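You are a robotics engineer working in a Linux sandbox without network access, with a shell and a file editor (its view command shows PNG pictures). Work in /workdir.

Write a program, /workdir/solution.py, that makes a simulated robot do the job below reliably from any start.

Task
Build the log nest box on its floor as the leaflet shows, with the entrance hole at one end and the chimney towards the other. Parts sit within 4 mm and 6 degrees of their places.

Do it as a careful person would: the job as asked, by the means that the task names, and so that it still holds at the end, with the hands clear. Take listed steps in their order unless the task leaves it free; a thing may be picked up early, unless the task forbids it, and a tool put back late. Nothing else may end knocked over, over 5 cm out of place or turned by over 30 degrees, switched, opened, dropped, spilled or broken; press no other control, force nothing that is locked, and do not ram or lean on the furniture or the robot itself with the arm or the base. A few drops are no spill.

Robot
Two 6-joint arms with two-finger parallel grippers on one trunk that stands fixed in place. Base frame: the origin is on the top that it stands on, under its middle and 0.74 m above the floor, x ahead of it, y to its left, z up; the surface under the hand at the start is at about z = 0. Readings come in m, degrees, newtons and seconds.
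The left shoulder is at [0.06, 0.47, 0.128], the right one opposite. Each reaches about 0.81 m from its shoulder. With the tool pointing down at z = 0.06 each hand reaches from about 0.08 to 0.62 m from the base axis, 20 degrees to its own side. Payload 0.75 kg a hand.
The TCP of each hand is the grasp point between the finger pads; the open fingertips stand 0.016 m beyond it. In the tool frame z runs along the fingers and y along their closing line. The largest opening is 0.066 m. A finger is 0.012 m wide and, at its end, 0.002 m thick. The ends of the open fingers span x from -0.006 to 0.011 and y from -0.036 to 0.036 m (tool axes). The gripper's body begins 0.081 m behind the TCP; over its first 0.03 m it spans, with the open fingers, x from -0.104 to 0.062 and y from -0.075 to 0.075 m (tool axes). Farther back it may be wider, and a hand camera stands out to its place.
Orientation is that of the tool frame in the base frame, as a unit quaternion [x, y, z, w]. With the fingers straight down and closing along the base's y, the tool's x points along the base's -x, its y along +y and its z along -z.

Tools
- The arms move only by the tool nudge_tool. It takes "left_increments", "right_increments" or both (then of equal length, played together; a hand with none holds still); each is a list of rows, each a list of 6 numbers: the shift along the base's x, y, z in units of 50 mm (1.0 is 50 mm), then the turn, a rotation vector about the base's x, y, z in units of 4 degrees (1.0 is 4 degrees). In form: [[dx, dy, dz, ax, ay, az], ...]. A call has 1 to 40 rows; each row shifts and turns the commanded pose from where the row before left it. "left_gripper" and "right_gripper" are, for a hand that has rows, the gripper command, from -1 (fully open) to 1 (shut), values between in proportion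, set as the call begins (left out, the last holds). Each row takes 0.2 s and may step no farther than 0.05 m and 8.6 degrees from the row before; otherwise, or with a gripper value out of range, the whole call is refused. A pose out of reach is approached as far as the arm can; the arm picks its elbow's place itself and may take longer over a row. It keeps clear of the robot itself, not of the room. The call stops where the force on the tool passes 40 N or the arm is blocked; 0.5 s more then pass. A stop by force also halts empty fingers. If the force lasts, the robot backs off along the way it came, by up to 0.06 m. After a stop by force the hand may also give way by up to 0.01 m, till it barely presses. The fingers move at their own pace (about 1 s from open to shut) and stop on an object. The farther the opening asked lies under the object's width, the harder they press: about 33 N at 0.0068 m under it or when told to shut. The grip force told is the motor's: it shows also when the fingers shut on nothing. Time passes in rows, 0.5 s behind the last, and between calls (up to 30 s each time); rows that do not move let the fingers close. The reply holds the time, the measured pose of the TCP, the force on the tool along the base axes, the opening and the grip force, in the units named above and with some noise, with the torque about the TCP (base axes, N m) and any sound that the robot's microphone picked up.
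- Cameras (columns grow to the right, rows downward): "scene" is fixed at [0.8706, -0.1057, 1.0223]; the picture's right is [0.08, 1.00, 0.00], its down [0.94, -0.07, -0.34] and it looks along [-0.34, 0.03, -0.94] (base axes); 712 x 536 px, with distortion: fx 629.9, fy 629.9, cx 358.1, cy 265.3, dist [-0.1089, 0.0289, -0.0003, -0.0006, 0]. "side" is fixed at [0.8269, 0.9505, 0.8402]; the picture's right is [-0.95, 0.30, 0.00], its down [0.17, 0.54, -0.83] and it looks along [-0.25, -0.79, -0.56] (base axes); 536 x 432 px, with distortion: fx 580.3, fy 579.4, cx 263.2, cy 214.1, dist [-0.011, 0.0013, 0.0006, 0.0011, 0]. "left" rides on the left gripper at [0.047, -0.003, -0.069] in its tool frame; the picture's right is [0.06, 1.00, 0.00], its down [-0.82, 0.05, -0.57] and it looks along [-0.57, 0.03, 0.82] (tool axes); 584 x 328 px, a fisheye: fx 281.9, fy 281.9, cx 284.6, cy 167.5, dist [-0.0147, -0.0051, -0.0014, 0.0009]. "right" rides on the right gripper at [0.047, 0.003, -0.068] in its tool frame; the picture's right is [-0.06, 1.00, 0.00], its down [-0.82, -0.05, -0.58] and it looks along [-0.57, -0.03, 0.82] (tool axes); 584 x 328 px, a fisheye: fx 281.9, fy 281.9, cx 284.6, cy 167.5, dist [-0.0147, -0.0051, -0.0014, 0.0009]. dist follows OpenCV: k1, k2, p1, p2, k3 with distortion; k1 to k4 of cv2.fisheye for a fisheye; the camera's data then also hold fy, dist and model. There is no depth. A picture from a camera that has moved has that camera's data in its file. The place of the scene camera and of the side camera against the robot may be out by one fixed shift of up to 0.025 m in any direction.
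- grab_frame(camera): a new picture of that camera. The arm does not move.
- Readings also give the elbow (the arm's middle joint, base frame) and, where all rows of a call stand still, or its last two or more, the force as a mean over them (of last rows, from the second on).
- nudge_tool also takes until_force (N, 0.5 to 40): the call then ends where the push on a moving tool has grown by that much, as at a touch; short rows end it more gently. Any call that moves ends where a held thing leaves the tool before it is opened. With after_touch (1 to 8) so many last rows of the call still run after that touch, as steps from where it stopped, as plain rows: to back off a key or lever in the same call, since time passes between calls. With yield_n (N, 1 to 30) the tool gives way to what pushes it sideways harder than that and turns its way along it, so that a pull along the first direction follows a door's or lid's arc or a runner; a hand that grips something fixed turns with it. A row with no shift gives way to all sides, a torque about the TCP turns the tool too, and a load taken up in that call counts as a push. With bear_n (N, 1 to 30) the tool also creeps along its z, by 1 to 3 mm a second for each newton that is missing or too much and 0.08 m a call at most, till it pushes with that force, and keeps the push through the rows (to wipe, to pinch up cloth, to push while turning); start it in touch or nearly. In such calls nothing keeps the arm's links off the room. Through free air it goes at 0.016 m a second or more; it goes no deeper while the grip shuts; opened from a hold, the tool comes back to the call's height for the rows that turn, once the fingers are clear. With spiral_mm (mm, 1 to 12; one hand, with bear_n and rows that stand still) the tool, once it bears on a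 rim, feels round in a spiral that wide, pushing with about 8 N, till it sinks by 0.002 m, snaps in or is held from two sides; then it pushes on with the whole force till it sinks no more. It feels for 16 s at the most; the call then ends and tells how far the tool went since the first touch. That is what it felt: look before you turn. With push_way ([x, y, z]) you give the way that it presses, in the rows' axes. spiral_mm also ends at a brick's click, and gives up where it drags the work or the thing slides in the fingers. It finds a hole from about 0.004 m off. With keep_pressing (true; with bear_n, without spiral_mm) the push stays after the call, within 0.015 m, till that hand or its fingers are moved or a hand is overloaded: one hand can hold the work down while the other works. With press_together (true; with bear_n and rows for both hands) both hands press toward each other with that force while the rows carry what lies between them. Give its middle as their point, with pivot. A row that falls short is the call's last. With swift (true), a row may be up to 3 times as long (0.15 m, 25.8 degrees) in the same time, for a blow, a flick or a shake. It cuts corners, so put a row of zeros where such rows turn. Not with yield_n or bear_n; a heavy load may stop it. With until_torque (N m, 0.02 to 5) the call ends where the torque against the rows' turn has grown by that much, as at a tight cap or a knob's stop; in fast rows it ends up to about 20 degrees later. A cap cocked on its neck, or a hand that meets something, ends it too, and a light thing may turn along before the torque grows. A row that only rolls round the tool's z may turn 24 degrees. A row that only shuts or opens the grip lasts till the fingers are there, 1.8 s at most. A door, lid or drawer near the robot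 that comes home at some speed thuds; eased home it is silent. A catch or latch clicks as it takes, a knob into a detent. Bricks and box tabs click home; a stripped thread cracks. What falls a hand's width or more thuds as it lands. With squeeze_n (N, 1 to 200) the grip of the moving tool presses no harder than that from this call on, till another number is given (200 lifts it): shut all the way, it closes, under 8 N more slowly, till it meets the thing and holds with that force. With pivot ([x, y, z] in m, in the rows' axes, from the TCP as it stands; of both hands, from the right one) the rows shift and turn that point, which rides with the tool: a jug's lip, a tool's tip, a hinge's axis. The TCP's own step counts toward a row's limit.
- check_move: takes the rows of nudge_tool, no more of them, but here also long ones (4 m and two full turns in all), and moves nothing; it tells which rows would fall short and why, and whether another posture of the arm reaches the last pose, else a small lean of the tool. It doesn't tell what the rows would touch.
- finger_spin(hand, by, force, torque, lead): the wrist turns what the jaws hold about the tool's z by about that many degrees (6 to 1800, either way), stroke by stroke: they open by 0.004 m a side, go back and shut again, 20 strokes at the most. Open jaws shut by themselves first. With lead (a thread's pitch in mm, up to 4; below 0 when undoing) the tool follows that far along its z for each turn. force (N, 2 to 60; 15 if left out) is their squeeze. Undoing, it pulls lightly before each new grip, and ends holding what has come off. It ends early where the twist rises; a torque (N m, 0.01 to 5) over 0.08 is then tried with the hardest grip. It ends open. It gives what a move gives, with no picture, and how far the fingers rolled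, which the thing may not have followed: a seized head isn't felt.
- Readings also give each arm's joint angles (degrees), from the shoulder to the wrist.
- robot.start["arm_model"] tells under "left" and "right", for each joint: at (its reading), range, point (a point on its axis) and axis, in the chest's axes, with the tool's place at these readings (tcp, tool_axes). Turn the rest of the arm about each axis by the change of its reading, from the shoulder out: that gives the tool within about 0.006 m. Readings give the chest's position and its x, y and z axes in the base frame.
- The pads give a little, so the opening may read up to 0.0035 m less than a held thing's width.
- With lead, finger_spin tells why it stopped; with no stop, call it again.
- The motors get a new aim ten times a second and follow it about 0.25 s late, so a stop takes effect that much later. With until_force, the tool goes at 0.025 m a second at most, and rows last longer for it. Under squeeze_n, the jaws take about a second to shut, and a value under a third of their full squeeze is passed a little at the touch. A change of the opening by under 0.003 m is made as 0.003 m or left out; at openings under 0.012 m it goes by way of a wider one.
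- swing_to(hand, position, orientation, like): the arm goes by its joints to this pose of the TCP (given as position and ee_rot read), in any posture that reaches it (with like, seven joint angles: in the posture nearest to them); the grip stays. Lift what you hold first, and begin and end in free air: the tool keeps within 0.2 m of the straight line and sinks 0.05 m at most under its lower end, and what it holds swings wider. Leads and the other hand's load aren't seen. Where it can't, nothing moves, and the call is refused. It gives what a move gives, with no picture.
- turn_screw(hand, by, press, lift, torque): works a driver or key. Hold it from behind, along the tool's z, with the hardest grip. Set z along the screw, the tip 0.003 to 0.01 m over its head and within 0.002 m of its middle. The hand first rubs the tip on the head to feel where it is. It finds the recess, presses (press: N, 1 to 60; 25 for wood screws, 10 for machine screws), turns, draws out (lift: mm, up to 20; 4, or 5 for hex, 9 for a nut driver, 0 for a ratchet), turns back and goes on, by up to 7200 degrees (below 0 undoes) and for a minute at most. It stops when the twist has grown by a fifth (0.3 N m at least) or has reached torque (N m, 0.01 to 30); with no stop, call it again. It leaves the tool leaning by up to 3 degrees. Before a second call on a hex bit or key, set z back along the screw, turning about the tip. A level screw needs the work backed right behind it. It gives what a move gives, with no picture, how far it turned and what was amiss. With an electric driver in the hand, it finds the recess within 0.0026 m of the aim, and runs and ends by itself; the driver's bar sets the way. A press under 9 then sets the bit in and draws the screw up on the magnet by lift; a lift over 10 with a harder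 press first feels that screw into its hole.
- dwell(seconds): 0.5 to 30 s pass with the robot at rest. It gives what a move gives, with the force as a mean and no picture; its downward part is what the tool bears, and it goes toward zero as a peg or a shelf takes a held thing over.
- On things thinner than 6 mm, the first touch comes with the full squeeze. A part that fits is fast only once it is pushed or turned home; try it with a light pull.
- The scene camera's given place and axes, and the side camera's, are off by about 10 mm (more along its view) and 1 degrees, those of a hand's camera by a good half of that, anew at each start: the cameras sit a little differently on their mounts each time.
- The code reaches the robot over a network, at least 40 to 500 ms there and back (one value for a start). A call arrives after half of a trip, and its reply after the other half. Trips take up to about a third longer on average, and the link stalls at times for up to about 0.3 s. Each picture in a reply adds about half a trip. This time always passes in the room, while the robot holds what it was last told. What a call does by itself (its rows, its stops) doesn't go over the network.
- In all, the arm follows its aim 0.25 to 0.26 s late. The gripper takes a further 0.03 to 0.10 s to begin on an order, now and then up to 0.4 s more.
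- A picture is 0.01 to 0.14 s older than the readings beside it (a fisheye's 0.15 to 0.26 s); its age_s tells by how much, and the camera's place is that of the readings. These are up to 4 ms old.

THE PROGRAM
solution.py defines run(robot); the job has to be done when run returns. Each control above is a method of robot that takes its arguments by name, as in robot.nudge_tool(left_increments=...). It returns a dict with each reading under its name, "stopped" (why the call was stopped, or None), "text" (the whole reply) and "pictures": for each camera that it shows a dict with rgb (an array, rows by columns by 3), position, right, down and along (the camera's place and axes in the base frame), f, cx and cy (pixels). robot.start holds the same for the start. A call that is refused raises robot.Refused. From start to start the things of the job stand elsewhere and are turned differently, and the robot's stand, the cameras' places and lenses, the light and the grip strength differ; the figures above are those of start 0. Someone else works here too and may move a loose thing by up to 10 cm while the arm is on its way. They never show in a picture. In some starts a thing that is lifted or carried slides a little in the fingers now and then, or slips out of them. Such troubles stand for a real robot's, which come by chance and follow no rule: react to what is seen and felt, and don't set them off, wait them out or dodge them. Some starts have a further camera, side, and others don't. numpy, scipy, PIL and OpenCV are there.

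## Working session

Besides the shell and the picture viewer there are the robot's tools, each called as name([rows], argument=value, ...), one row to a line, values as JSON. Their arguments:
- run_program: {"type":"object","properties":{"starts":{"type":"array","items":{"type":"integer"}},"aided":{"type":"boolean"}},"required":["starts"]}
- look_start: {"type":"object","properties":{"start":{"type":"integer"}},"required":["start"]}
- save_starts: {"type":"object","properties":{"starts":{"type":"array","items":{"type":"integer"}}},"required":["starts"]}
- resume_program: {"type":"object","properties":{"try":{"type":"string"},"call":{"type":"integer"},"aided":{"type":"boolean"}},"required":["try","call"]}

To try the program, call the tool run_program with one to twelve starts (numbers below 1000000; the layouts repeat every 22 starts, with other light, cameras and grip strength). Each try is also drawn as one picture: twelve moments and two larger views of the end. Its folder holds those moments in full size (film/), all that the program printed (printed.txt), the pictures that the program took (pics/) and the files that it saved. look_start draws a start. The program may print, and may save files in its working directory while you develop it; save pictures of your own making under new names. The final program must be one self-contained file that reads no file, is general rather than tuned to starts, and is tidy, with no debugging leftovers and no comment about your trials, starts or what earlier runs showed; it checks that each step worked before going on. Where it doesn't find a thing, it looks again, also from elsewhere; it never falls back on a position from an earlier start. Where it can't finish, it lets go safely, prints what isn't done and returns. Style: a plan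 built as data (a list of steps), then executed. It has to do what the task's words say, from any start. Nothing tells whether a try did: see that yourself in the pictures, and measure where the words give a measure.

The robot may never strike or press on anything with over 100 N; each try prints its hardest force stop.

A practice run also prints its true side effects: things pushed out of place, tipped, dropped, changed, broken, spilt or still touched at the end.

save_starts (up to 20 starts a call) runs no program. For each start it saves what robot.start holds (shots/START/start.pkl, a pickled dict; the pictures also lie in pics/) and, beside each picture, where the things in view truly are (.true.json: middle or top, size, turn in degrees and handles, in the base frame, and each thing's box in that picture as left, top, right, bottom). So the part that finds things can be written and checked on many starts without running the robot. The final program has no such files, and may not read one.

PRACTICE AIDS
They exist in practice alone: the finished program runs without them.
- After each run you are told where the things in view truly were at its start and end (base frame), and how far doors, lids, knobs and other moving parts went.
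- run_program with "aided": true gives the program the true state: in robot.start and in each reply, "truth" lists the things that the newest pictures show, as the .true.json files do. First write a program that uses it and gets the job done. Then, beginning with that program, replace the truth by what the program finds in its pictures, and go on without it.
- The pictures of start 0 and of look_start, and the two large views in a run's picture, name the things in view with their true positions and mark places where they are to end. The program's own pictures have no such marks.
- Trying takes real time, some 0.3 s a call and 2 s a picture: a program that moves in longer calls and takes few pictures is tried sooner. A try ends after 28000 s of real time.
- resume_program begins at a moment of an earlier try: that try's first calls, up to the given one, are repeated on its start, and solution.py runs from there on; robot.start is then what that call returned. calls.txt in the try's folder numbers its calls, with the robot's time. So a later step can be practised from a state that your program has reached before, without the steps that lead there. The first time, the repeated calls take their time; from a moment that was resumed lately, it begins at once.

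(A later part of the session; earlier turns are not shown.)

run_program(starts=[154,163,164,156,159,161], aided=true)

```text
start 154: the program ran to its end; ended at 2210 s after 1246 calls; force stops 0; side effects: none; picture: runs/028_start154/film.png
truly, at the start (base frame, m): nest box floor middle [0.44, -0.07, 0.027], turned 90.0 degrees; notched log middle [0.572, -0.215, 0.024], turned -180.0 degrees; notched log middle [0.572, -0.268, 0.024], turned -180.0 degrees; notched log middle [0.572, -0.321, 0.024], turned -180.0 degrees; notched log middle [0.572, -0.374, 0.024], turned -180.0 degrees; notched log middle [0.527, -0.429, 0.024], turned -177.0 degrees; notched log middle [0.572, -0.48, 0.024], turned -180.0 degrees; notched log middle [0.455, -0.295, 0.024], turned 90.0 degrees; notched log middle [0.403, -0.295, 0.024], turned 90.0 degrees; notched log middle [0.64, -0.07, 0.024], turned 90.0 degrees; notched log middle [0.585, -0.07, 0.024], turned 90.0 degrees; notched log middle [0.64, 0.13, 0.024], turned 90.0 degrees; notched log middle [0.43, 0.067, 0.024], turned -180.0 degrees; entrance gable middle [0.585, 0.13, 0.05], turned 90.0 degrees; plain gable middle [0.343, -0.354, 0.05], turned 84.0 degrees; ridge pole middle [0.43, 0.122, 0.02], turned 90.0 degrees
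truly, at the end (base frame, m): nest box floor middle [0.441, -0.072, 0.027], turned 89.0 degrees; notched log middle [0.441, -0.128, 0.054], turned 179.0 degrees; notched log middle [0.386, -0.071, 0.066], turned -92.0 degrees; notched log middle [0.444, -0.017, 0.078], turned -2.0 degrees; notched log middle [0.498, -0.075, 0.09], turned -93.0 degrees; notched log middle [0.386, -0.07, 0.09], turned -92.0 degrees; notched log middle [0.439, -0.129, 0.101], turned 177.0 degrees; notched log middle [0.44, -0.128, 0.078], turned 178.0 degrees; notched log middle [0.498, -0.074, 0.066], turned -92.0 degrees; notched log middle [0.443, -0.016, 0.054], turned 179.0 degrees; notched log middle [0.386, -0.071, 0.042], turned 89.0 degrees; notched log middle [0.445, -0.017, 0.101], turned 177.0 degrees; notched log middle [0.498, -0.073, 0.042], turned 89.0 degrees; entrance gable middle [0.499, -0.076, 0.14], turned 87.0 degrees; plain gable middle [0.387, -0.07, 0.14], turned 87.0 degrees; ridge pole middle [0.476, -0.075, 0.169], turned -3.0 degrees
hook ridge pole left [ -5.3 106.3] 179 call 532
hook ridge pole left [ -5.3 108.1] 179 call 547
The nest box is built. No part is seen more than 6.9 mm beside its place.

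start 163: the program ran to its end; ended at 1428 s after 787 calls; force stops 0; side effects: none; picture: runs/028_start163/film.png
truly, at the start (base frame, m): nest box floor middle [0.44, -0.07, 0.027], turned 90.0 degrees; notched log middle [0.572, -0.215, 0.024], turned 180.0 degrees; notched log middle [0.572, -0.268, 0.024], turned 180.0 degrees; notched log middle [0.572, -0.321, 0.024], turned 180.0 degrees; notched log middle [0.572, -0.374, 0.024], turned 180.0 degrees; notched log middle [0.543, -0.422, 0.024], turned -172.0 degrees; notched log middle [0.572, -0.48, 0.024], turned 180.0 degrees; notched log middle [0.455, -0.295, 0.024], turned 90.0 degrees; notched log middle [0.403, -0.295, 0.024], turned 90.0 degrees; notched log middle [0.64, -0.07, 0.024], turned 90.0 degrees; notched log middle [0.585, -0.07, 0.024], turned 90.0 degrees; notched log middle [0.64, 0.13, 0.024], turned 90.0 degrees; notched log middle [0.43, 0.067, 0.024], turned 180.0 degrees; entrance gable middle [0.585, 0.13, 0.05], turned 90.0 degrees; plain gable middle [0.335, -0.385, 0.05], turned -82.0 degrees; ridge pole middle [0.43, 0.122, 0.02], turned 90.0 degrees
truly, at the end (base frame, m): nest box floor middle [0.44, -0.07, 0.027], turned 90.0 degrees; notched log middle [0.441, -0.125, 0.054], turned -180.0 degrees; notched log middle [0.441, -0.126, 0.078], turned 180.0 degrees; notched log middle [0.442, -0.014, 0.078], turned 0.0 degrees; notched log middle [0.497, -0.07, 0.09], turned -90.0 degrees; notched log middle [0.385, -0.07, 0.09], turned -90.0 degrees; notched log middle [0.44, -0.126, 0.101], turned 180.0 degrees; notched log middle [0.498, -0.07, 0.066], turned -90.0 degrees; notched log middle [0.386, -0.07, 0.066], turned 90.0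 degrees; notched log middle [0.442, -0.013, 0.054], turned -180.0 degrees; notched log middle [0.385, -0.07, 0.042], turned 90.0 degrees; notched log middle [0.441, -0.014, 0.101], turned 0.0 degrees; notched log middle [0.497, -0.07, 0.042], turned 90.0 degrees; entrance gable middle [0.496, -0.071, 0.14], turned 90.0 degrees; plain gable middle [0.384, -0.07, 0.14], turned -90.0 degrees; ridge pole middle [0.439, -0.071, 0.169], turned 90.0 degrees
hook ridge pole left [ -6.8 106.1] 0 call 636
hook ridge pole left [ -6.8 106.1] 0 call 639
hook ridge pole left [ -6.8 106.1] 0 call 640
hook ridge pole left [ -6.8 106.1] 0 call 641
hook ridge pole left [ -6.8 106.1] 0 call 642
hook ridge pole left [ -6.8 106.1] 0 call 643
The nest box is built. No part is seen more than 2.6 mm beside its place.

start 164: the program ran to its end; ended at 1122 s after 715 calls; force stops 0; side effects: none; picture: runs/028_start164/film.png
truly, at the start (base frame, m): nest box floor middle [0.44, -0.07, 0.027], turned 90.0 degrees; notched log middle [0.572, -0.215, 0.024], turned -180.0 degrees; notched log middle [0.572, -0.268, 0.024], turned -180.0 degrees; notched log middle [0.572, -0.321, 0.024], turned -180.0 degrees; notched log middle [0.572, -0.374, 0.024], turned -180.0 degrees; notched log middle [0.572, -0.427, 0.024], turned -180.0 degrees; notched log middle [0.572, -0.48, 0.024], turned -180.0 degrees; notched log middle [0.455, -0.295, 0.024], turned 90.0 degrees; notched log middle [0.403, -0.295, 0.024], turned 90.0 degrees; notched log middle [0.64, -0.07, 0.024], turned 90.0 degrees; notched log middle [0.585, -0.07, 0.024], turned 90.0 degrees; notched log middle [0.64, 0.13, 0.024], turned 90.0 degrees; notched log middle [0.43, 0.067, 0.024],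 turned -180.0 degrees; entrance gable middle [0.587, 0.143, 0.05], turned 102.0 degrees; plain gable middle [0.35, -0.295, 0.05], turned 90.0 degrees; ridge pole middle [0.43, 0.122, 0.02], turned 90.0 degrees
truly, at the end (base frame, m): nest box floor middle [0.44, -0.07, 0.027], turned 90.0 degrees; notched log middle [0.441, -0.126, 0.054], turned -180.0 degrees; notched log middle [0.441, -0.126, 0.078], turned -180.0 degrees; notched log middle [0.441, -0.014, 0.078], turned -180.0 degrees; notched log middle [0.497, -0.071, 0.09], turned -90.0 degrees; notched log middle [0.385, -0.071, 0.09], turned -90.0 degrees; notched log middle [0.441, -0.127, 0.101], turned 180.0 degrees; notched log middle [0.497, -0.07, 0.066], turned 90.0 degrees; notched log middle [0.385, -0.07, 0.066], turned 90.0 degrees; notched log middle [0.441, -0.014, 0.054], turned 0.0 degrees; notched log middle [0.385, -0.07, 0.042], turned 90.0 degrees; notched log middle [0.44, -0.015, 0.101], turned 180.0 degrees; notched log middle [0.497, -0.07, 0.042], turned 90.0 degrees; entrance gable middle [0.496, -0.071, 0.14], turned -90.0 degrees; plain gable middle [0.384, -0.07, 0.14], turned 90.0 degrees; ridge pole middle [0.442, -0.071, 0.169], turned -90.0 degrees
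hook ridge pole left [-11.5 111. ] -4 call 542
The nest box is built. No part is seen more than 2.0 mm beside its place.

start 156: the program ran to its end; ended at 1316 s after 640 calls; force stops 0; side effects: none; picture: runs/028_start156/film.png
truly, at the start (base frame, m): nest box floor middle [0.428, -0.069, 0.027], turned 179.0 degrees; notched log middle [0.572, -0.215, 0.024], turned 180.0 degrees; notched log middle [0.572, -0.268, 0.024], turned 180.0 degrees; notched log middle [0.572, -0.321, 0.024], turned 180.0 degrees; notched log middle [0.572, -0.374, 0.024], turned 180.0 degrees; notched log middle [0.572, -0.427, 0.024], turned 180.0 degrees; notched log middle [0.572, -0.48, 0.024], turned 180.0 degrees; notched log middle [0.455, -0.295, 0.024], turned 90.0 degrees; notched log middle [0.403, -0.295, 0.024], turned 90.0 degrees; notched log middle [0.64, -0.07, 0.024], turned 90.0 degrees; notched log middle [0.585, -0.07, 0.024], turned 90.0 degrees; notched log middle [0.64, 0.13, 0.024], turned 90.0 degrees; notched log middle [0.43, 0.067, 0.024], turned 180.0 degrees; entrance gable middle [0.585, 0.13, 0.05], turned 90.0 degrees; plain gable middle [0.35, -0.295, 0.05], turned 90.0 degrees; ridge pole middle [0.43, 0.122, 0.02], turned 90.0 degrees
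truly, at the end (base frame, m): nest box floor middle [0.428, -0.069, 0.027], turned 179.0 degrees; notched log middle [0.372, -0.067, 0.054], turned -91.0 degrees; notched log middle [0.372, -0.067, 0.078], turned -91.0 degrees; notched log middle [0.484, -0.07, 0.078], turned -91.0 degrees; notched log middle [0.428, -0.125, 0.09], turned 179.0 degrees; notched log middle [0.43, -0.013, 0.09], turned 179.0 degrees; notched log middle [0.372, -0.067, 0.101], turned -91.0 degrees; notched log middle [0.429, -0.012, 0.066], turned 179.0 degrees; notched log middle [0.427, -0.124, 0.066], turned -1.0 degrees; notched log middle [0.484, -0.069, 0.054], turned 89.0 degrees; notched log middle [0.43, -0.012, 0.042], turned 179.0 degrees; notched log middle [0.484, -0.069, 0.101], turned 89.0 degrees; notched log middle [0.428, -0.124, 0.042], turned 179.0 degrees; entrance gable middle [0.428, -0.124, 0.14], turned 179.0 degrees; plain gable middle [0.429, -0.012, 0.14], turned -1.0 degrees; ridge pole middle [0.428, -0.068, 0.169], turned -1.0 degrees
The nest box is built. No part is seen more than 1.5 mm beside its place.

start 159: the program ran to its end; ended at 1153 s after 739 calls; force stops 0; side effects: none; picture: runs/028_start159/film.png
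truly, at the start (base frame, m): nest box floor middle [0.44, -0.07, 0.027], turned 90.0 degrees; notched log middle [0.572, -0.215, 0.024], turned -180.0 degrees; notched log middle [0.572, -0.268, 0.024], turned -180.0 degrees; notched log middle [0.572, -0.321, 0.024], turned -180.0 degrees; notched log middle [0.572, -0.374, 0.024], turned -180.0 degrees; notched log middle [0.506, -0.424, 0.024], turned -180.0 degrees; notched log middle [0.572, -0.48, 0.024], turned -180.0 degrees; notched log middle [0.455, -0.295, 0.024], turned 90.0 degrees; notched log middle [0.403, -0.295, 0.024], turned 90.0 degrees; notched log middle [0.64, -0.07, 0.024], turned 90.0 degrees; notched log middle [0.585, -0.07, 0.024], turned 90.0 degrees; notched log middle [0.64, 0.13, 0.024], turned 90.0 degrees; notched log middle [0.441, 0.065, 0.024], turned 174.0 degrees; entrance gable middle [0.558, 0.153, 0.05], turned -85.0 degrees; plain gable middle [0.35, -0.295, 0.05], turned 90.0 degrees; ridge pole middle [0.43, 0.122, 0.02], turned 90.0 degrees
truly, at the end (base frame, m): nest box floor middle [0.441, -0.07, 0.027], turned 90.0 degrees; notched log middle [0.442, -0.127, 0.054], turned 180.0 degrees; notched log middle [0.441, -0.126, 0.078], turned 180.0 degrees; notched log middle [0.497, -0.071, 0.09], turned -90.0 degrees; notched log middle [0.385, -0.07, 0.09], turned -90.0 degrees; notched log middle [0.441, -0.126, 0.101], turned 179.0 degrees; notched log middle [0.441, -0.014, 0.101], turned 179.0 degrees; notched log middle [0.498, -0.07, 0.066], turned -90.0 degrees; notched log middle [0.386, -0.07, 0.066], turned 90.0 degrees; notched log middle [0.442, -0.015, 0.054], turned 180.0 degrees; notched log middle [0.385, -0.07, 0.042], turned 90.0 degrees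; notched log middle [0.441, -0.014, 0.078], turned 180.0 degrees; notched log middle [0.497, -0.07, 0.042], turned 90.0 degrees; entrance gable middle [0.497, -0.071, 0.14], turned -90.0 degrees; plain gable middle [0.385, -0.07, 0.14], turned 90.0 degrees; ridge pole middle [0.441, -0.071, 0.169], turned -90.0 degrees
The nest box is built. No part is seen more than 1.7 mm beside its place.

start 161: the program ran to its end; ended at 1143 s after 677 calls; force stops 0; side effects: none; picture: runs/028_start161/film.png
truly, at the start (base frame, m): nest box floor middle [0.44, -0.07, 0.027], turned 90.0 degrees; notched log middle [0.572, -0.215, 0.024], turned 180.0 degrees; notched log middle [0.572, -0.268, 0.024], turned 180.0 degrees; notched log middle [0.572, -0.321, 0.024], turned 180.0 degrees; notched log middle [0.572, -0.374, 0.024], turned 180.0 degrees; notched log middle [0.572, -0.427, 0.024], turned 180.0 degrees; notched log middle [0.572, -0.48, 0.024], turned 180.0 degrees; notched log middle [0.455, -0.295, 0.024], turned 90.0 degrees; notched log middle [0.403, -0.295, 0.024], turned 90.0 degrees; notched log middle [0.659, -0.099, 0.024], turned 87.0 degrees; notched log middle [0.585, -0.07, 0.024], turned 90.0 degrees; notched log middle [0.64, 0.13, 0.024], turned 90.0 degrees; notched log middle [0.43, 0.067, 0.024], turned 180.0 degrees; entrance gable middle [0.585, 0.13, 0.05], turned 90.0 degrees; plain gable middle [0.35, -0.295, 0.05], turned 90.0 degrees; ridge pole middle [0.43, 0.122, 0.02], turned 90.0 degrees
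truly, at the end (base frame, m): nest box floor middle [0.44, -0.07, 0.027], turned 90.0 degrees; notched log middle [0.441, -0.126, 0.054], turned -180.0 degrees; notched log middle [0.441, -0.126, 0.078], turned -180.0 degrees; notched log middle [0.441, -0.014, 0.078], turned -180.0 degrees; notched log middle [0.497, -0.07, 0.09], turned -90.0 degrees; notched log middle [0.385, -0.07, 0.09], turned -90.0 degrees; notched log middle [0.441, -0.126, 0.101], turned 180.0 degrees; notched log middle [0.497, -0.07, 0.066], turned -90.0 degrees; notched log middle [0.385, -0.07, 0.066], turned 90.0 degrees; notched log middle [0.441, -0.014, 0.054], turned -180.0 degrees; notched log middle [0.385, -0.07, 0.042], turned 90.0 degrees; notched log middle [0.44, -0.014, 0.101], turned 180.0 degrees; notched log middle [0.497, -0.07, 0.042], turned -90.0 degrees; entrance gable middle [0.496, -0.07, 0.14], turned 90.0 degrees; plain gable middle [0.384, -0.07, 0.14], turned 90.0 degrees; ridge pole middle [0.439, -0.07, 0.169], turned -90.0 degrees
The nest box is built. No part is seen more than 2.7 mm beside its place.
```

```bash
cd /workdir && cat dev/f.sh && ls runs/028_start154 && . dev/f.sh && W=190 f 028_start154 505 640 | head -170
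```

```text
f () 
{ 
    awk -v a=$2 -v b=$3 '{n=substr($1,2)+0; if(n>=a&&n<=b)print}' runs/$1/log.txt
}
g(){ f $@ | grep -v "  move" | cut -c1-${W:-210}; }
calls.txt
film
film.png
log.txt
ov
pics
printed.txt
solution.py
tape.pkl
[505 885s] look  +S r 372/383 d[ 0.7  0.5 -0.4 -0.1 -0.1  0.1] load 232/247 g[-0.7 -0.3  0.6  0.1 -0.2 -0.2] l 359/403 d[-0.  -0.3  0.1 -0.  -0.   0.1] floor 42/44 2.1s
[506 890s]   move r 1 [0.  2.1 0.  0.  0.2 0.7] err [-0.03 -0.13  0.05 -0.09 -0.27  0.01]
[509 890s] look  +S r 344/360 d[-0.2  0.1  0.3 -0.  -0.   0. ] load 203/217 g[ 0.  -0.1 -0.   0.1  0.1  0. ] l 308/349 d[ 0.2  0.1  0.   0.  -0.  -0. ] floor 40/44 1.6s
[510 895s]   move r 2 [0.  1.7 0.  0.2 0.1 0.1] err [ 0.05 -0.23 -0.14 -0.08 -0.12  0.06]
[510 895s] LOWER plain gable [ 0.2 -1.8 12.8  0.2 -1.6 15.6] -> [ 1.  -0.7  0.9  1.  -0.8  1.7]
[513 895s] look  +S r 321/353 d[ 0.  -0.1  0.2  0.   0.  -0. ] load 190/210 g[ 0.6 -0.   0.   0.   0.6  0.2] l 297/319 d[ 0.   0.1 -0.1  0.  -0.  -0. ] floor 40/42 1.7s
[513 895s] misfit plain gable [-0.7 -0.5  0.7] dz 0.7
[513 895s] > centre right plain gable 
[513 895s] misfit plain gable [-0.6 -0.6  0.7] dz 0.7
[513 895s] > let_go right
[514 900s]   opening r 32.0 -> 32.1
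[515 902s]   move r 1 [ 0.  -5.9  0.  -0.  -1.1 -0.4] err [ 0.13  0.2  -0.19 -0.14  0.41  0.2 ]
[518 902s] look  +S r 368/380 d[ 0.1 -0.  -0.4  0.1  0.   0. ] l 303/330 d[ 0.   0.1  0.  -0.  -0.   0. ] floor 43/46 2.0s
[518 902s] misfit plain gable [-0.8 -0.9  1.2] dz 1.8
[518 902s] === END True cpu 12
[519 902s]    truth plain gable [55.  0. 90.] 0 est err [0.1 0.8 1.2 0.9 0.4 0.1]
[520 902s] glance scene
[520 902s] misfit plain gable [0.8 0.6 1.2] dz -1.8
[520 902s] === STEP 9 ridge pole [  0.    0.  157.5]
[521 911s]   move l 1 [-12.7   3.3  -5.6  51.8  -5.2 -52.6] err [ 0.17 -0.3   0.35 -0.22  0.03  0.32]
[522 911s] look  l 221/239 d[-0.5  0.   0.5  0.   0.1 -0. ] floor 0/0 0.5s
[523 914s]   move l 1 [ 0.   3.7  0.  -0.3 -1.6  0.9] err [-0.01 -0.14 -0.1   0.28 -0.4  -0.41]
[524 914s] look  l 246/268 d[ 0.1  0.2 -0.1  0.1  0.1 -0. ] floor 0/0 0.4s
[525 917s]   move l 2 [ 0.   3.3  0.  -0.4 -0.9  0.8] err [-0.01  0.08  0.03  0.02  0.14  0.36]
[526 922s]   move l 1 [ -8.8  12.1 -21.7   3.4   7.7 -12.2] err [ 0.44 -0.25  0.49  0.2  -0.1   0.2 ]
[527 924s]   move l 1 [ 0.  -6.3  0.   0.2  2.5 -0.6] err [-0.08  0.32 -0.16 -0.16  0.07  0.15]
[527 924s] > park left
[528 930s]   move l 1 [ 86.8 -48.   26.8   6.6  27.5 -33.1] err [ 0.01  0.32 -0.36  0.04  0.23  0.28]
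[528 930s] === END False cpu 5
[529 930s] glance scene RELOCATED ridge pole [422.4  -1.8  23.7]
[529 930s] > peer 
[530 941s]   move r 1 [-10.3  -2.2   2.4  24.4 -16.8 170.4] err [ 0.08 -0.26 -0.21 -0.03  0.01  0.06]
[532 941s] look  +S r 364/404 d[ 0.8  0.6  0.4  0.1  0.  -0.1] floor 0/0 1.4s
[532 941s] examine ridge pole True [  2.8   1.   -3.7 -90.    1.7  -0. ] at [423.1   0.3  20. ] zz [ 0. -0. 10.]
[532 941s] === STEP 9 ridge pole [  0.    0.  157.5]
[532 941s] > clear_away ridge pole
[533 959s]   move l 2 [-81.6  50.2 -29.  -26.8 -28.5 -25.1] err [-0.06  0.06 -0.05 -0.04  0.06 -0.09]
[535 959s] look  +S l 87/130 d[ 0.   0.8  0.8  0.   0.1 -0.1] floor 0/0 POOR log 0/20 w0.13 1.2s
[536 963s]   move l 1 [ 0.   3.1  0.  -0.3 -1.1  1.3] err [ 0.   -0.12 -0.06 -0.31 -0.22  0.48]
[538 963s] look  +S l 158/183 d[-0.1 -0.1 -0.3  0.2 -0.1  0. ] floor 1/2 1.5s
[539 968s]   move l 2 [ 0.   2.8  0.   0.1 -0.8  0.3] err [ 0.03 -0.23  0.12  0.06 -0.26 -0.04]
[540 969s]   move l 1 [ 0.   0.2  0.  -0.2  0.2  0.2] err [-0.02 -0.06  0.06  0.18 -0.17 -0.16]
[541 972s]   move l 2 [ 0.   1.5  0.  -0.4 -0.6  0.9] err [ 0.15 -0.94 -0.09 -0.44  0.09  0.06]
[542 975s]   move l 1 [ 4.9 -6.3 13.5 -2.8 -3.6  8.8] err [-0.03 -0.17  0.28  0.14  0.03 -0.27]
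[543 977s]   move l 1 [ 0.  -6.7  0.   1.1  2.6 -3.1] err [ 0.01  0.16  0.01 -0.11  0.13 -0.08]
[543 977s] > park left
[544 983s]   move l 2 [ 76.7 -43.8  15.6  29.8  31.9  16.5] err [-0.01  0.24 -0.04  0.05  0.01  0.24]
[544 983s] === END False cpu 13
[545 983s] glance scene RELOCATED ridge pole [423.1   0.6  23.7]
[545 983s] > peer 
[546 992s]   move l 1 [ -77.9   33.4  -13.3  -26.8  -30.2 -123.4] err [-0.    0.02  0.12  0.03 -0.33  0.33]
[547 992s] look  l 335/361 d[ 0.  -0.3 -0.1  0.  -0.  -0.1] floor 22/27 0.3s
[547 992s] examine ridge pole True [ -2.3  -0.6  -3.7 -90.    1.3  -0.1] at [423.    1.2  20. ] zz [-0. -0. 10.]
[547 992s] === STEP 9 ridge pole [  0.    0.  157.5]
[547 992s] > clear_away ridge pole
[547 992s] > park right 
[548 1007s]   move r 1 [ -82.8  -40.1   40.4  -20.9   15.2 -127.5] err [-0.12 -0.16  0.21  0.3  -0.16  0.04]
[549 1014s]   move l 3 [ -4.5  16.2 -15.7   0.4   1.7 157. ] err [ 0.01 -0.52 -0.08  0.06 -0.42  0.21]
[551 1014s] look  +S l 284/301 d[-0.6 -0.   0.3  0.3 -0.2 -0.2] floor 19/23 1.6s
[552 1019s]   move l 1 [ 0.   3.6  0.  -0.3 -0.4  0.6] err [-0.    0.37  0.29  0.16  0.04 -0.16]
[553 1020s]   move l 1 [ 0.  -0.5  0.  -0.3 -0.3  0.3] err [-0.04 -0.5   0.07 -0.24 -0.42  0.05]
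[554 1022s]   move l 1 [ 0.   0.4  0.   0.3  0.3 -0.1] err [ 0.02  0.    0.03 -0.24  0.03 -0.06]
[556 1022s] look  +S l 271/291 d[ 0.3  0.2 -0.3  0.1  0.1 -0.1] floor 22/26 1.7s
[557 1027s]   move l 2 [ 0.   2.6  0.  -0.3 -0.9  1.6] err [ 0.   -0.16 -0.03 -0.06 -0.51 -0.1 ]
[558 1028s]   move l 1 [0.  0.2 0.  0.1 0.5 0.1] err [-0.01 -0.15  0.01 -0.02 -0.53 -0.11]
[559 1029s]   move l 1 [0.  0.1 0.  0.  0.5 0.1] err [ 0.01  0.09  0.06 -0.07 -0.29  0.06]
[560 1032s]   move l 2 [ 0.   1.4  0.  -0.2 -0.4  0.7] err [ 0.12 -0.89 -0.06 -0.13  0.11 -0.31]
[561 1035s]   move l 1 [ 4.7 -6.2 13.2 -3.1 -3.6  9. ] err [-0.4  -0.17 -0.49 -0.4   0.43 -0.17]
[562 1037s]   move l 1 [ 0.  -6.6  0.   1.   2.3 -3. ] err [ 0.09  0.11  0.27  0.29  0.05 -0.36]
[562 1037s] > park left
[563 1042s]   move l 1 [ 77.9 -43.   15.6  29.9  32.3 -42.4] err [ 0.23  0.06  0.16 -0.16 -0.3   0.32]
[563 1042s] === END False cpu 13
[564 1042s] glance scene
[564 1042s] > peer 
[565 1048s]   move l 1 [-68.2  44.8 -30.7 -30.7  -3.1 -90.1] err [-0.04 -0.19  0.44  0.03 -0.11  0.13]
[566 1048s] look  l 217/299 d[ 0.  -0.3  0.8 -0.   0.1  0. ] floor 11/14 MOVED ridge pole [-5.1 -7.1  0.  -0.  -0.   7.7] 0.3s
[566 1048s] examine ridge pole True [ 4.5  1.9  3.7 89.4 10.7  0.3] at [422.8  51.2  23.7] zz [  0. -10.  -0.]
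[566 1048s] === STEP 9 ridge pole [  0.    0.  157.5]
[566 1048s] > take left ridge pole  
[567 1054s]   move l 1 [-16.5  11.  -11.3  33.2  -4.5  34.6] err [ 0.02  0.05  0.02  0.16 -0.27 -0.14]
[568 1054s] look  l 154/173 d[ 0.1  0.9 -0.3  0.1 -0.1 -0. ] floor 0/0 0.3s
[569 1057s]   move l 1 [ 0.   2.9  0.  -0.4 -0.9  0.4] err [ 0.01  0.09 -0.23 -0.01  0.27  0.07]
[570 1057s] look  l 131/171 d[ 0.3  0.2 -0.4 -0.1 -0.1 -0. ] floor 0/0 0.3s
[571 1060s]   move l 2 [ 0.   2.7  0.  -0.2 -1.2 -0.1] err [-0.03 -0.21  0.21 -0.01 -0.21 -0.26]
[572 1061s]   opening l 0.0 -> 14.7
[573 1063s]   move l 1 [ 0.  -5.2  0.  -0.   2.2  0.1] err [-0.05 -0.04 -0.02  0.1   0.12  0.  ]
[574 1063s] look  l 163/201 d[ 0.1  0.2 -0.5 -0.1 -0.  -0. ] load 80/110 g[ 0.1 -0.3  0.9 -1.1 -0.6  0.1] floor 0/0 0.3s
[574 1063s] > park right
[576 1075s]   move l 2 [-22.7 -33.7  53.1 138.6 -47.6 178.3] err [-0.06  0.1  -0.32 -0.39  0.43  0.31]
[578 1075s] look  +S l 159/193 d[ 0.4 -0.4 -0.5  0.1 -0.1  0.1] load 67/93 g[ 2.6  0.1  1.5 -0.1  0.4  0.1] floor 1/1 0.8s
[578 1075s] > take right ridge pole  
[579 1086s]   move r 3 [102.2  29.6 -45.4  -8.9  -5.3   8.1] err [-0.06  0.1  -0.18 -0.   -0.15  0.13]
[582 1086s] look  +S r 167/199 d[-1.   1.4  0.  -0.  -0.  -0. ] l 167/196 d[ 0.4 -0.7  0.3  0.1  0.   0.1] load 113/158 g[ 5.8  0.1  0.7 -0.1  0.8 -0.1] floor 1/1 1.2s
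[583 1090s]   move r 1 [0.  0.7 3.  0.1 1.6 1.1] err [-0.03  0.37 -0.49 -0.02  0.2   0.11]
[586 1090s] look  +S r 247/271 d[ 0.2  0.  -2.3  0.1 -0.3  0. ] l 178/198 d[-0.1  0.4  1.4 -0.1  0.3  0. ] load 160/188 g[-0.2 -0.1  0.7  2.3 -0.5  0.1] floor 2/2 1.3s
[587 1094s]   move r 1 [ 0.9  1.1 -2.7 -1.9  2.2 -0.8] err [ 0.05  0.06  0.01 -0.13 -0.07  0.12]
[588 1096s]   move r 2 [0.  2.5 0.  0.1 2.2 0.3] err [-0.08 -0.16  0.19 -0.01 -0.22  0.01]
[589 1097s]   opening r 0.0 -> 14.7
[590 1099s]   opening l 36.0 -> 35.7
[591 1100s]   move l 1 [-3.8 -8.6 11.  -2.8  4.1  1.3] err [ 0.   -0.07 -0.06 -0.22  0.11  0.25]
[591 1100s] > park left 
[593 1112s]   move l 3 [ 111.2  -13.5  -22.8 -137.1   50.9 -125.6] err [ 0.21 -0.38  0.04  0.33  0.04 -0.06]
[595 1112s] look  +S r 283/329 d[-0.1 -0.1  0.2  0.   0.  -0. ] load 104/114 g[ 1.8  0.1 -1.3 -0.2  1.1 -0.1] floor 6/6 0.9s
[595 1112s] > set_in right ridge pole 
[595 1112s] > watch right  
[596 1121s]   move l 2 [ -68.8   41.8    2.3 -106.4  -18.2  -54.2] err [-0.16  0.15  0.22 -0.11  0.03 -0.14]
[597 1124s]   move r 1 [ -7.8   5.8   7.2 -10.  -12.7  39.9] err [-0.13  0.26 -0.42  0.35  0.56 -0.54]
[600 1124s] look  +S r 306/323 d[-0.5  0.5 -1.1 -0.  -0.4 -0.1] load 163/200 g[ 2.1 -0.1 -0.8  0.9 -0.6 -0.5] l 366/440 d[-0.6 -0.2  0.4  0.1 -0.2 -0.1] floor 19/26 1.9s
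[601 1128s]   move r 1 [-0.7  2.3  0.   1.3 -0.1  0.8] err [ 0.1  -0.13  0.12 -0.   -0.1   0.17]
[604 1128s] look  +S r 270/292 d[-0.3 -0.  -0.3 -0.  -0.1 -0. ] load 170/199 g[-0.4 -0.   0.2  0.1  0.2 -0. ] l 370/428 d[-0.1  0.1 -0.1  0.  -0.   0. ] floor 20/26 1.5s
[605 1133s]   move r 2 [ 0.   1.5  0.  -0.1  0.2  0.7] err [-0.05 -0.17  0.13  0.05 -0.19  0.11]
[605 1133s] LOWER ridge pole [ 1.  -0.1 14.1  0.9  1.3 11. ] -> [-0.2  0.3  0.2 -0.2  0.2 -1.3]
[608 1133s] look  +S r 301/320 d[-0.  -0.1  0.  -0.  -0.1  0. ] load 165/184 g[-0.1  0.1 -0.  -1.   0.1  0.4] l 330/385 d[-0.1  0.1 -0.1  0.  -0.  -0. ] floor 24/26 2.1s
[608 1133s] misfit ridge pole [-0.1  0.9 -1.1] dz 1.4
[609 1138s]   move r 1 [ 0.   1.   0.  -0.   0.3 -0.2] err [ 0.   -0.58 -0.07  0.02 -0.32 -0.01]
[609 1138s] LOWER ridge pole [ 0.   0.1  8.6 -0.  -0.1  7.2] -> [-0.5 -0.8  5.2 -0.5 -0.5  4.2]
[612 1138s] look  +S r 276/304 d[ 0.   0.1 -0.1  0.  -0.1  0. ] load 162/180 g[-0.4 -0.1  0.4  0.2  1.   0.1] l 323/376 d[-0.1 -0.   0.   0.  -0.   0. ] floor 20/25 2.0s
[612 1138s] misfit ridge pole [-0.7  0.9  3.8] dz -0.9
[612 1138s] > centre right ridge pole 
[612 1138s] misfit ridge pole [-0.5  0.9  3.3] dz -1.0
[612 1138s] > let_go right
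[613 1143s]   opening r 26.0 -> 25.8
[614 1145s]   move r 1 [ 0.  -5.5  0.  -0.2 -1.7 -1.5] err [ 0.09  0.18 -0.35  0.19  0.17 -0.32]
[617 1145s] look  +S r 285/312 d[-0.3 -0.  -0.4 -0.1  0.1 -0.1] l 321/369 d[ 0.   0.  -0.1  0.  -0.   0. ] floor 16/23 1.7s
[617 1145s] misfit ridge pole [-0.1  0.8  1.7] dz -2.8
[617 1145s] === END True cpu 24
[618 1145s]    truth ridge pole [-10.   0. 159.] 90 est err [  9.9   0.8   0.2   0.2  -2.  -89.7]
[619 1145s] glance scene
[619 1145s] misfit ridge pole [-0.1  0.7  1.7] dz -2.8
[619 1145s] === STEP 10 roof [  0.    0.  105.3]
[619 1145s] > take left roof  
[620 1156s]   move l 3 [  4.7   6.6 -40.7  95.8  39.   24.3] err [-0.17  0.24 -0.68  0.05  0.02 -0.17]
[621 1156s] look  l 326/332 d[ 0.1 -0.8 -0.1  0.  -0.1  0. ] floor 13/13 0.2s
[622 1158s]   move l 1 [0.  3.9 0.  0.8 0.7 1.6] err [ 0.   -0.12 -0.03 -0.03 -0.18 -0.06]
[623 1158s] look  l 328/328 d[-0.1  0.1  0.1  0.   0.  -0. ] floor 3/3 0.1s
[624 1161s]   move l 2 [ 0.   3.4  0.   0.1 -0.5  0.6] err [ 0.05  0.05  0.07  0.04  0.15 -0.07]
[625 1163s]   opening l 0.0 -> 27.5
[626 1165s]   move l 1 [ 0.  -6.3  0.  -0.1  0.8 -1. ] err [-0.01  0.64 -0.12  0.08  0.36  0.22]
[627 1165s] look  l 223/229 d[-0. -0. -0.  0. -0.  0.] load 165/166 g[-0.3 -0.8  0.6  0.6 -0.2  0. ] floor 9/10 0.2s
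[627 1165s] > park right
[628 1172s]   move r 1 [-94.4 -39.   37.6  18.8  13.  -48.3] err [ 0.11 -0.28  0.45 -0.22 -0.15  0.2 ]
[629 1176s]   move l 2 [ -22.   -11.   -17.4  -15.1  -13.2 -103.9] err [ 0.19  0.15 -0.27  0.38  0.26 -0.07]
[630 1176s] look  l 269/305 d[ 0.1 -0.2  0.1 -0.  -0.   0.1] load 160/163 g[ 0.   0.  -0.  -0.  -0.1  0. ] floor 0/0 MOVED leaflet [-23.4   2.2   0.   -0.   -0.   -0.6] 0.5s
[630 1176s] > take right roof  
[631 1186s]   move r 3 [ 96.2  22.8 -27.   19.2 -44.2 148. ] err [-0.12 -0.43  0.28  0.3  -0.42 -0.1 ]
[633 1186s] look  r 214/217 d[ 0.2  0.8 -0.4  0.  -0.1  0. ] l 294/301 d[ 0.1 -0.2  0.3 -0.   0.  -0. ] load 361/364 g[ 0.  0. -0. -0. -0.  0.] floor 0/0 0.9s
[634 1189s]   move r 1 [ 0.5  1.7  0.  -2.1  3.   0.9] err [-0.28 -0.02  0.36  0.6  -0.46 -0.4 ]
[636 1189s] look  r 271/277 d[-0.1 -0.1  0.2 -0.  -0.   0. ] l 283/291 d[ 0.2  0.1 -0.2 -0.   0.  -0. ] load 395/403 g[-0.1 -0.   0.   0.  -0.  -0. ] floor 0/0 1.0s
[637 1193s]   move r 1 [ 0.   0.8 -2.   0.1  2.2  0. ] err [ 0.1   0.21  0.14 -0.29 -0.17  0.33]
[638 1194s]   move r 2 [ 0.   1.5  0.  -0.7  2.6 -0.1] err [-0.09  0.25 -0.02 -0.1   0.29 -0.33]
[639 1196s]   move r 1 [ 0.  -0.2  0.   0.4 -0.2  0.1] err [ 0.04  0.06 -0.04  0.21  0.34 -0.01]
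[640 1197s]   opening r 0.0 -> 27.5
```

View /workdir/runs/028_start154/film.png

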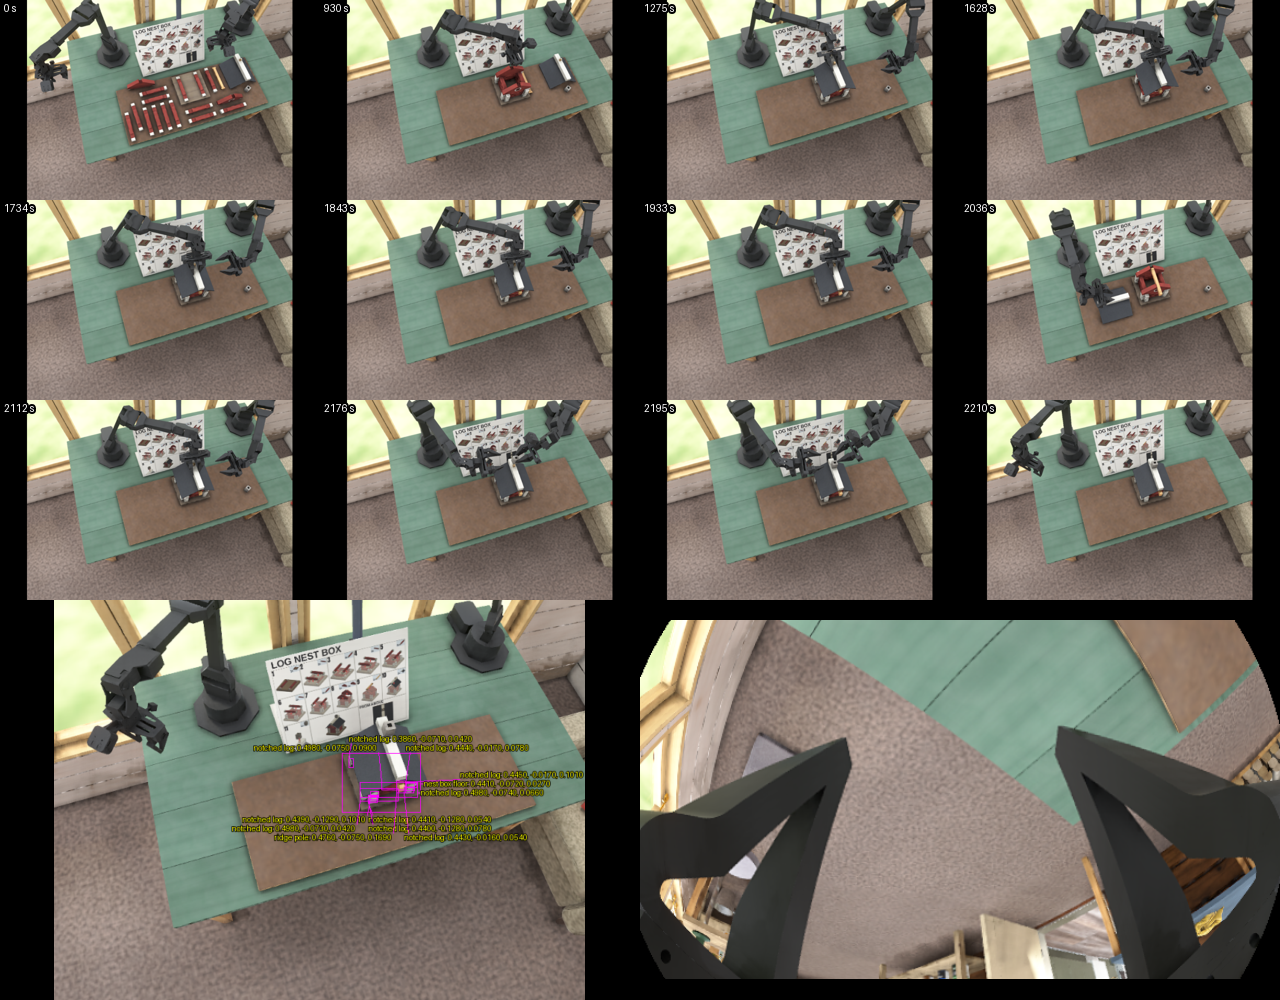

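```bash
cd /workdir && cat src/b_shapes.py && cat dev/ov.py && ls runs/028_start154/ov | sed -n 1,5p
```

```text
# ---------------------------------------------------------------- what the things look like (mm)

RED, WHITE, PLANK, BOARD, PINE, SLATE, STONE, BLACK, FINGER, ANY, HIDDEN = range(11)

# For each colour: log(R/G) and log(B/G), their spreads, how the second goes with the first, and the range of G.
TINTS = np.array([
    (0.76, -0.11, 0.16, 0.10, 0, 15, 130), (0.04, -0.04, 0.06, 0.06, 0, 120, 400),
    (0.16, -0.165, 0.04, 0.06, 0, 80, 190), (0.24, -0.19, 0.05, 0.06, 0, 35, 120),
    (0.16, -0.29, 0.11, 0.06, -0.8, 120, 400), (0.02, 0.02, 0.05, 0.05, 0, 25, 110),
    (0.08, -0.07, 0.045, 0.05, 0, 100, 200), (0.12, -0.12, 0.15, 0.15, 0, 0, 60),
    (0.03, -0.03, 0.10, 0.10, 0, 12, 100), (0, 0, 9, 9, 0, 0, 400), (0, 0, 9, 9, 0, 0, 400)])
BOARD_RGB = np.array([104.0, 81.0, 66.3])


def block(x0, x1, y0, y1, z0, z1):
    return np.array(list(itertools.product((x0, x1), (y0, y1), (z0, z1))), float)


def prism(outline, axis, *stations):
    """An outline, drawn in the two other axes, repeated at the stations along one axis."""
    return np.array([np.insert(np.array(corner, float), axis, at) for corner in outline for at in stations])


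def octagon(half_width, half_height, chamfer):
    corners = (half_width, half_height - chamfer), (half_width - chamfer, half_height)
    return [(a * i, b * j) for a, b in corners for i in (-1, 1) for j in (-1, 1)]


def circle(u, v, radius):
    return [(u + radius * np.cos(a), v + radius * np.sin(a)) for a in np.arange(16) * np.pi / 8]


def mirrored(pieces, axis):
    return [(colour, corners * np.where(np.arange(3) == axis, -1, 1)) for colour, corners in pieces]


def paired(pieces, axis):
    return pieces + mirrored(pieces, axis)


class Shape:
    """A rigid body of coloured convex pieces, with points along its edges and over its skin."""

    def __init__(self, pieces):
        planes, samples, skin = [], [], []
        for _, corners in pieces:
            hull = ConvexHull(corners * MM)
            faces = hull.equations
            planes.append(faces[np.unique(np.round(faces * (1, 1, 1, 100), 4) + 0.0, axis=0, return_index=True)[1]])
            for face, (triangle, neighbours) in enumerate(zip(hull.points[hull.simplices], hull.neighbors)):
                skin.append(self.cover(*triangle))
                for k, other in enumerate(neighbours):
                    if other > face and faces[face, :3] @ faces[other, :3] < 0.999:
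                        samples.append(self.trace(*np.delete(triangle, k, 0), faces[face, :3], faces[other, :3]))
        most = max(map(len, planes))
        self.planes = np.array([np.vstack([p] + [p[:1]] * (most - len(p))) for p in planes])
        axes = np.vstack([np.eye(3), -np.eye(3)])
        boxes = [np.column_stack([axes, -(corners * MM @ axes.T).max(0)]) for _, corners in pieces]
        self.bounds = np.hstack([self.planes, boxes])
        self.colours = np.array([colour for colour, _ in pieces])
        self.points, self.tangents, self.front, self.back, rest = np.hsplit(np.vstack(samples), 5)
        self.count, self.inset = rest[:, 0].astype(int), rest[:, 1]
        skin = np.vstack([corners * MM for _, corners in pieces] + skin)
        self.low, self.high = skin.min(0), skin.max(0)
        cell = np.median(self.high - self.low) / 8 + 2 * MM
        self.skin = skin[np.unique(np.round(skin / cell), axis=0, return_index=True)[1]]
        self.corners = block(*np.column_stack([self.low, self.high]).ravel())

    @staticmethod
    def trace(a, b, front, back):
        length = np.linalg.norm(b - a)
        count = np.arange(max(1, int(length / MM)))
        share = (count + 0.5) / len(count)
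        same = np.tile(np.concatenate([unit(b - a), front, back]), (len(count), 1))
        inset = np.minimum(share, 1 - share) * length
        return np.column_stack([a + share[:, None] * (b - a), same, count + 1, inset, share])

    @staticmethod
    def cover(a, b, c):
        steps = np.linspace(0, 1, min(40, 2 + int(max(np.linalg.norm(b - a), np.linalg.norm(c - a)) / (4 * MM))))
        u, v = (w.ravel() for w in np.meshgrid(steps, steps))
        return (a + u[:, None] * (b - a) + v[:, None] * (c - a))[u + v < 1.001]

    def cast(self, origin, rays):
        """The rays that come near the body, how far each goes to hit it, and the colour there."""
        with np.errstate(divide="ignore", invalid="ignore"):
            a, b = (self.low - origin) / rays, (self.high - origin) / rays
            near = np.flatnonzero(np.maximum(np.minimum(a, b).max(1), 0) <= np.maximum(a, b).min(1))
            slope = (rays[near] @ self.planes[..., :3].reshape(-1, 3).T).reshape(len(near), *self.planes.shape[:2])
            way = -(self.planes[..., :3] @ origin + self.planes[..., 3]) / slope
        enter, leave = np.where(slope <= 0, way, -np.inf).max(2), np.where(slope > 0, way, np.inf).min(2)
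        enter = np.where((enter < leave) & (enter > 0), enter, np.inf)
        return near, enter.min(1), self.colours[enter.argmin(1)]

    def clearance(self, points, most):
        """How near the points come to the body (below zero: inside it)."""
        points = points[((points > self.low - most) & (points < self.high + most)).all(1)]
        beyond = points @ self.bounds[..., :3].reshape(-1, 3).T + self.bounds[..., 3].ravel()
        return beyond.reshape(len(points), *self.bounds.shape[:2]).max(2).min(initial=most)


def make_shapes():
    section, end = octagon(10.8, 10.7, 2.9), octagon(10.1, 10.0, 2.5)
    log = [(RED, np.vstack([prism(section, 0, -43, 43), prism(end, 0, -44, 44)]))] + paired([
        (RED, block(43, 68, -10.8, 10.8, -6.3, 6.3)),
        (WHITE, np.vstack([prism(section, 0, 68, 82.3), prism(end, 0, 83)]))], 0)
    sills = paired([(colour, corners + (0, 56, 18)) for colour, corners in log], 1)
    gable = [(RED, block(-44, 44, -10.8, 10.8, 0, 5.5)), (RED, block(-9.2, 9.2, -10.8, 10.8, 5.5, 59.5))] + paired([
        (RED, prism([(9.2, 5.5), (83, 5.5), (83, 23.7), (9.2, 76.6)], 1, -10.8, 10.8)),
        (WHITE, block(68, 83, -10.8, 10.8, 0, 5.5))], 0)
    ring = [(WHITE, prism(circle(0, 33.4, 19.7), 1, -11.2, 11.2)), (ANY, prism(circle(0, 33.4, 13.5), 1, -11.3, 11.3))]
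    wedge = np.array([(8.2, 0, 16), (-2.4, 0, 16), (18.3, 6, -52), (20.7, 32.7, -52), (-27, 6.8, -52), (-27, 24, -52)])
    finger = [(FINGER, wedge),
              (HIDDEN, prism(circle(15, -51, 12.5), 1, 10, 28)), (HIDDEN, block(-24, 19, 8, 28, -80, -50))]
    return {kind: Shape(pieces) for kind, pieces in {
        "board": [(BOARD, block(-169, 169, -439, 439, 0, 12))],
        "leaflet": [(WHITE, prism([(-2, 3), (-167, 240), (-168, 239), (-3, 2.5)], 1, -215, 215)),
                    (HIDDEN, prism([(-16, 0), (-167, 215), (-190, 0)], 1, -195, 195))],
        "floor": [(PLANK, block(-93.4, 93.4, -93.4, 93.4, 0, 17.6))] + sills,
        "log": log,
        "plain gable": gable,
        "entrance gable": gable + ring,
        "ridge pole": [(PINE, block(-69, 69, -7.6, 7.6, -7.6, 7.6)),
                       *paired([(PINE, block(69, 77.3, -11.3, 11.3, -7.6, 7.6))], 0)],
        "roof": [(WHITE, block(-90, 90, -14, 14, 69.8, 93.3)), (PINE, block(35.1, 45.3, -5.1, 5.1, 93.3, 112.1)),
                 *paired([(SLATE, prism([(0, 66.8), (90.4, 0), (94.5, 5.5), (4.1, 72.3)], 0, -89.8, 89.8))], 1)],
        "chimney": [(STONE, block(-12.7, 12.7, -12.7, 12.7, -18.3, 18.3)),
                    (BLACK, block(-5.2, 5.2, -5.2, 5.2, -18.4, 18.4))],
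        "finger": finger,
        "other finger": mirrored(finger, 1),
        "palm": [(HIDDEN, corners) for corners in (
            block(-26, 26, -77, 77, -105, -71), block(42, 64, -12, 12, -92, -72),
            block(-106, -58, -23, 23, -140, -92), prism(circle(0, 0, 36), 2, -235, -105))],
        "table": [(ANY, block(-200, 900, -1000, 1000, -50, 0))],
        "base": [(HIDDEN, prism(circle(0, 0, 105), 2, -128, -100)), (HIDDEN, prism(circle(0, 0, 75), 2, -100, 30))],
        "upper arm": [(HIDDEN, np.vstack([block(-22, 22, -25, 25, -20, 0), block(-80, 22, -25, 25, 285, 325)])),
                      (HIDDEN, block(-50, 25, -48, 48, 270, 330))],
        "forearm": [(HIDDEN, block(-22, 22, -28, 28, 0, 320)), (HIDDEN, block(-30, 30, -40, 40, 160, 320))],
    }.items()}


SHAPES = make_shapes()


@dataclass(eq=False)
class Thing:
    kind: str
    T: np.ndarray
    doubt: np.ndarray = None

    @property
    def shape(self):
        return SHAPES[self.kind]

    @property
    def middle(self):
        return apply(self.T, (self.shape.low + self.shape.high) / 2)


# The turns that leave a part looking the same.
HALF_TURNS = [np.eye(4), turn("z", 180)]
TWINS = {"roof": [np.eye(4)], "chimney": [turn("z", 90 * k) @ turn("x", flip) for k in range(4) for flip in (0, 180)]}


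def twins(kind, T):
    return [T @ twin for twin in TWINS.get(kind, HALF_TURNS)]


def nearest_twin(thing, T):
    """Of the poses in which a thing looks the same as it does now, the one nearest to T."""
    return min(twins(thing.kind, thing.T), key=lambda twin: distance(twin, T)[1])


def gripper(T, width):
    return [Thing("finger", T @ shift(y=width / 2)), Thing("other finger", T @ shift(y=-width / 2)), Thing("palm", T)]


def cast(things, origin, rays):
    """Depth, colour and number of the thing that each ray meets first. The table has the number -1."""
    with np.errstate(divide="ignore"):
        depth = np.where(rays[:, 2] < 0, -origin[2] / rays[:, 2], np.inf)
    colour, owner = np.full(len(rays), ANY), np.full(len(rays), -1)
    for number, thing in enumerate(things):
        R = thing.T[:3, :3]
        near, way, tint = thing.shape.cast((origin - thing.T[:3, 3]) @ R, rays @ R)
        first = way < depth[near]
        depth[near[first]], colour[near[first]], owner[near[first]] = way[first], tint[first], number
    return depth, colour, owner


def clearance(these, those, most=40 * MM):
    """How near these things come to those, up to the most that matters. Below zero they overlap."""
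    boxes = [[apply(thing.T, thing.shape.corners) for thing in group] for group in (these, those)]
    for (a, box), (b, other) in itertools.product(zip(these, boxes[0]), zip(those, boxes[1])):
        if most > 0 and (box.max(0) + most > other.min(0)).all() and (other.max(0) + most > box.min(0)).all():
            T = inverse(b.T) @ a.T
            most = b.shape.clearance(apply(T, a.shape.skin), most)
            most = a.shape.clearance(apply(inverse(T), b.shape.skin), most)
    return most
import sys,glob,cv2,numpy as np
d=sys.argv[1]; ims=[]; z=[a for a in sys.argv[2:] if a.startswith('z')]
for n in [a for a in sys.argv[2:] if not a.startswith('z')]:
    f=sorted(glob.glob(f'{d}/ov/{int(n):04d}_*'))[-1]; im=cv2.imread(f)
    for k in range(0,im.shape[1],584):
        t=im[:,k:k+584].copy()
        if z: t=cv2.resize(t,None,fx=1.5,fy=1.5,interpolation=cv2.INTER_CUBIC)
        cv2.putText(t,n,(5,20),0,.7,(0,255,255),2); ims.append(t)
nc=2 if z else 3
while len(ims)%nc: ims.append(ims[0]*0)
cv2.imwrite('v/a.png',np.vstack([np.hstack(ims[i:i+nc]) for i in range(0,len(ims),nc)]))
0013_00.jpg
0013_01.jpg
0013_02.jpg
0013_03.jpg
0013_04.jpg
```

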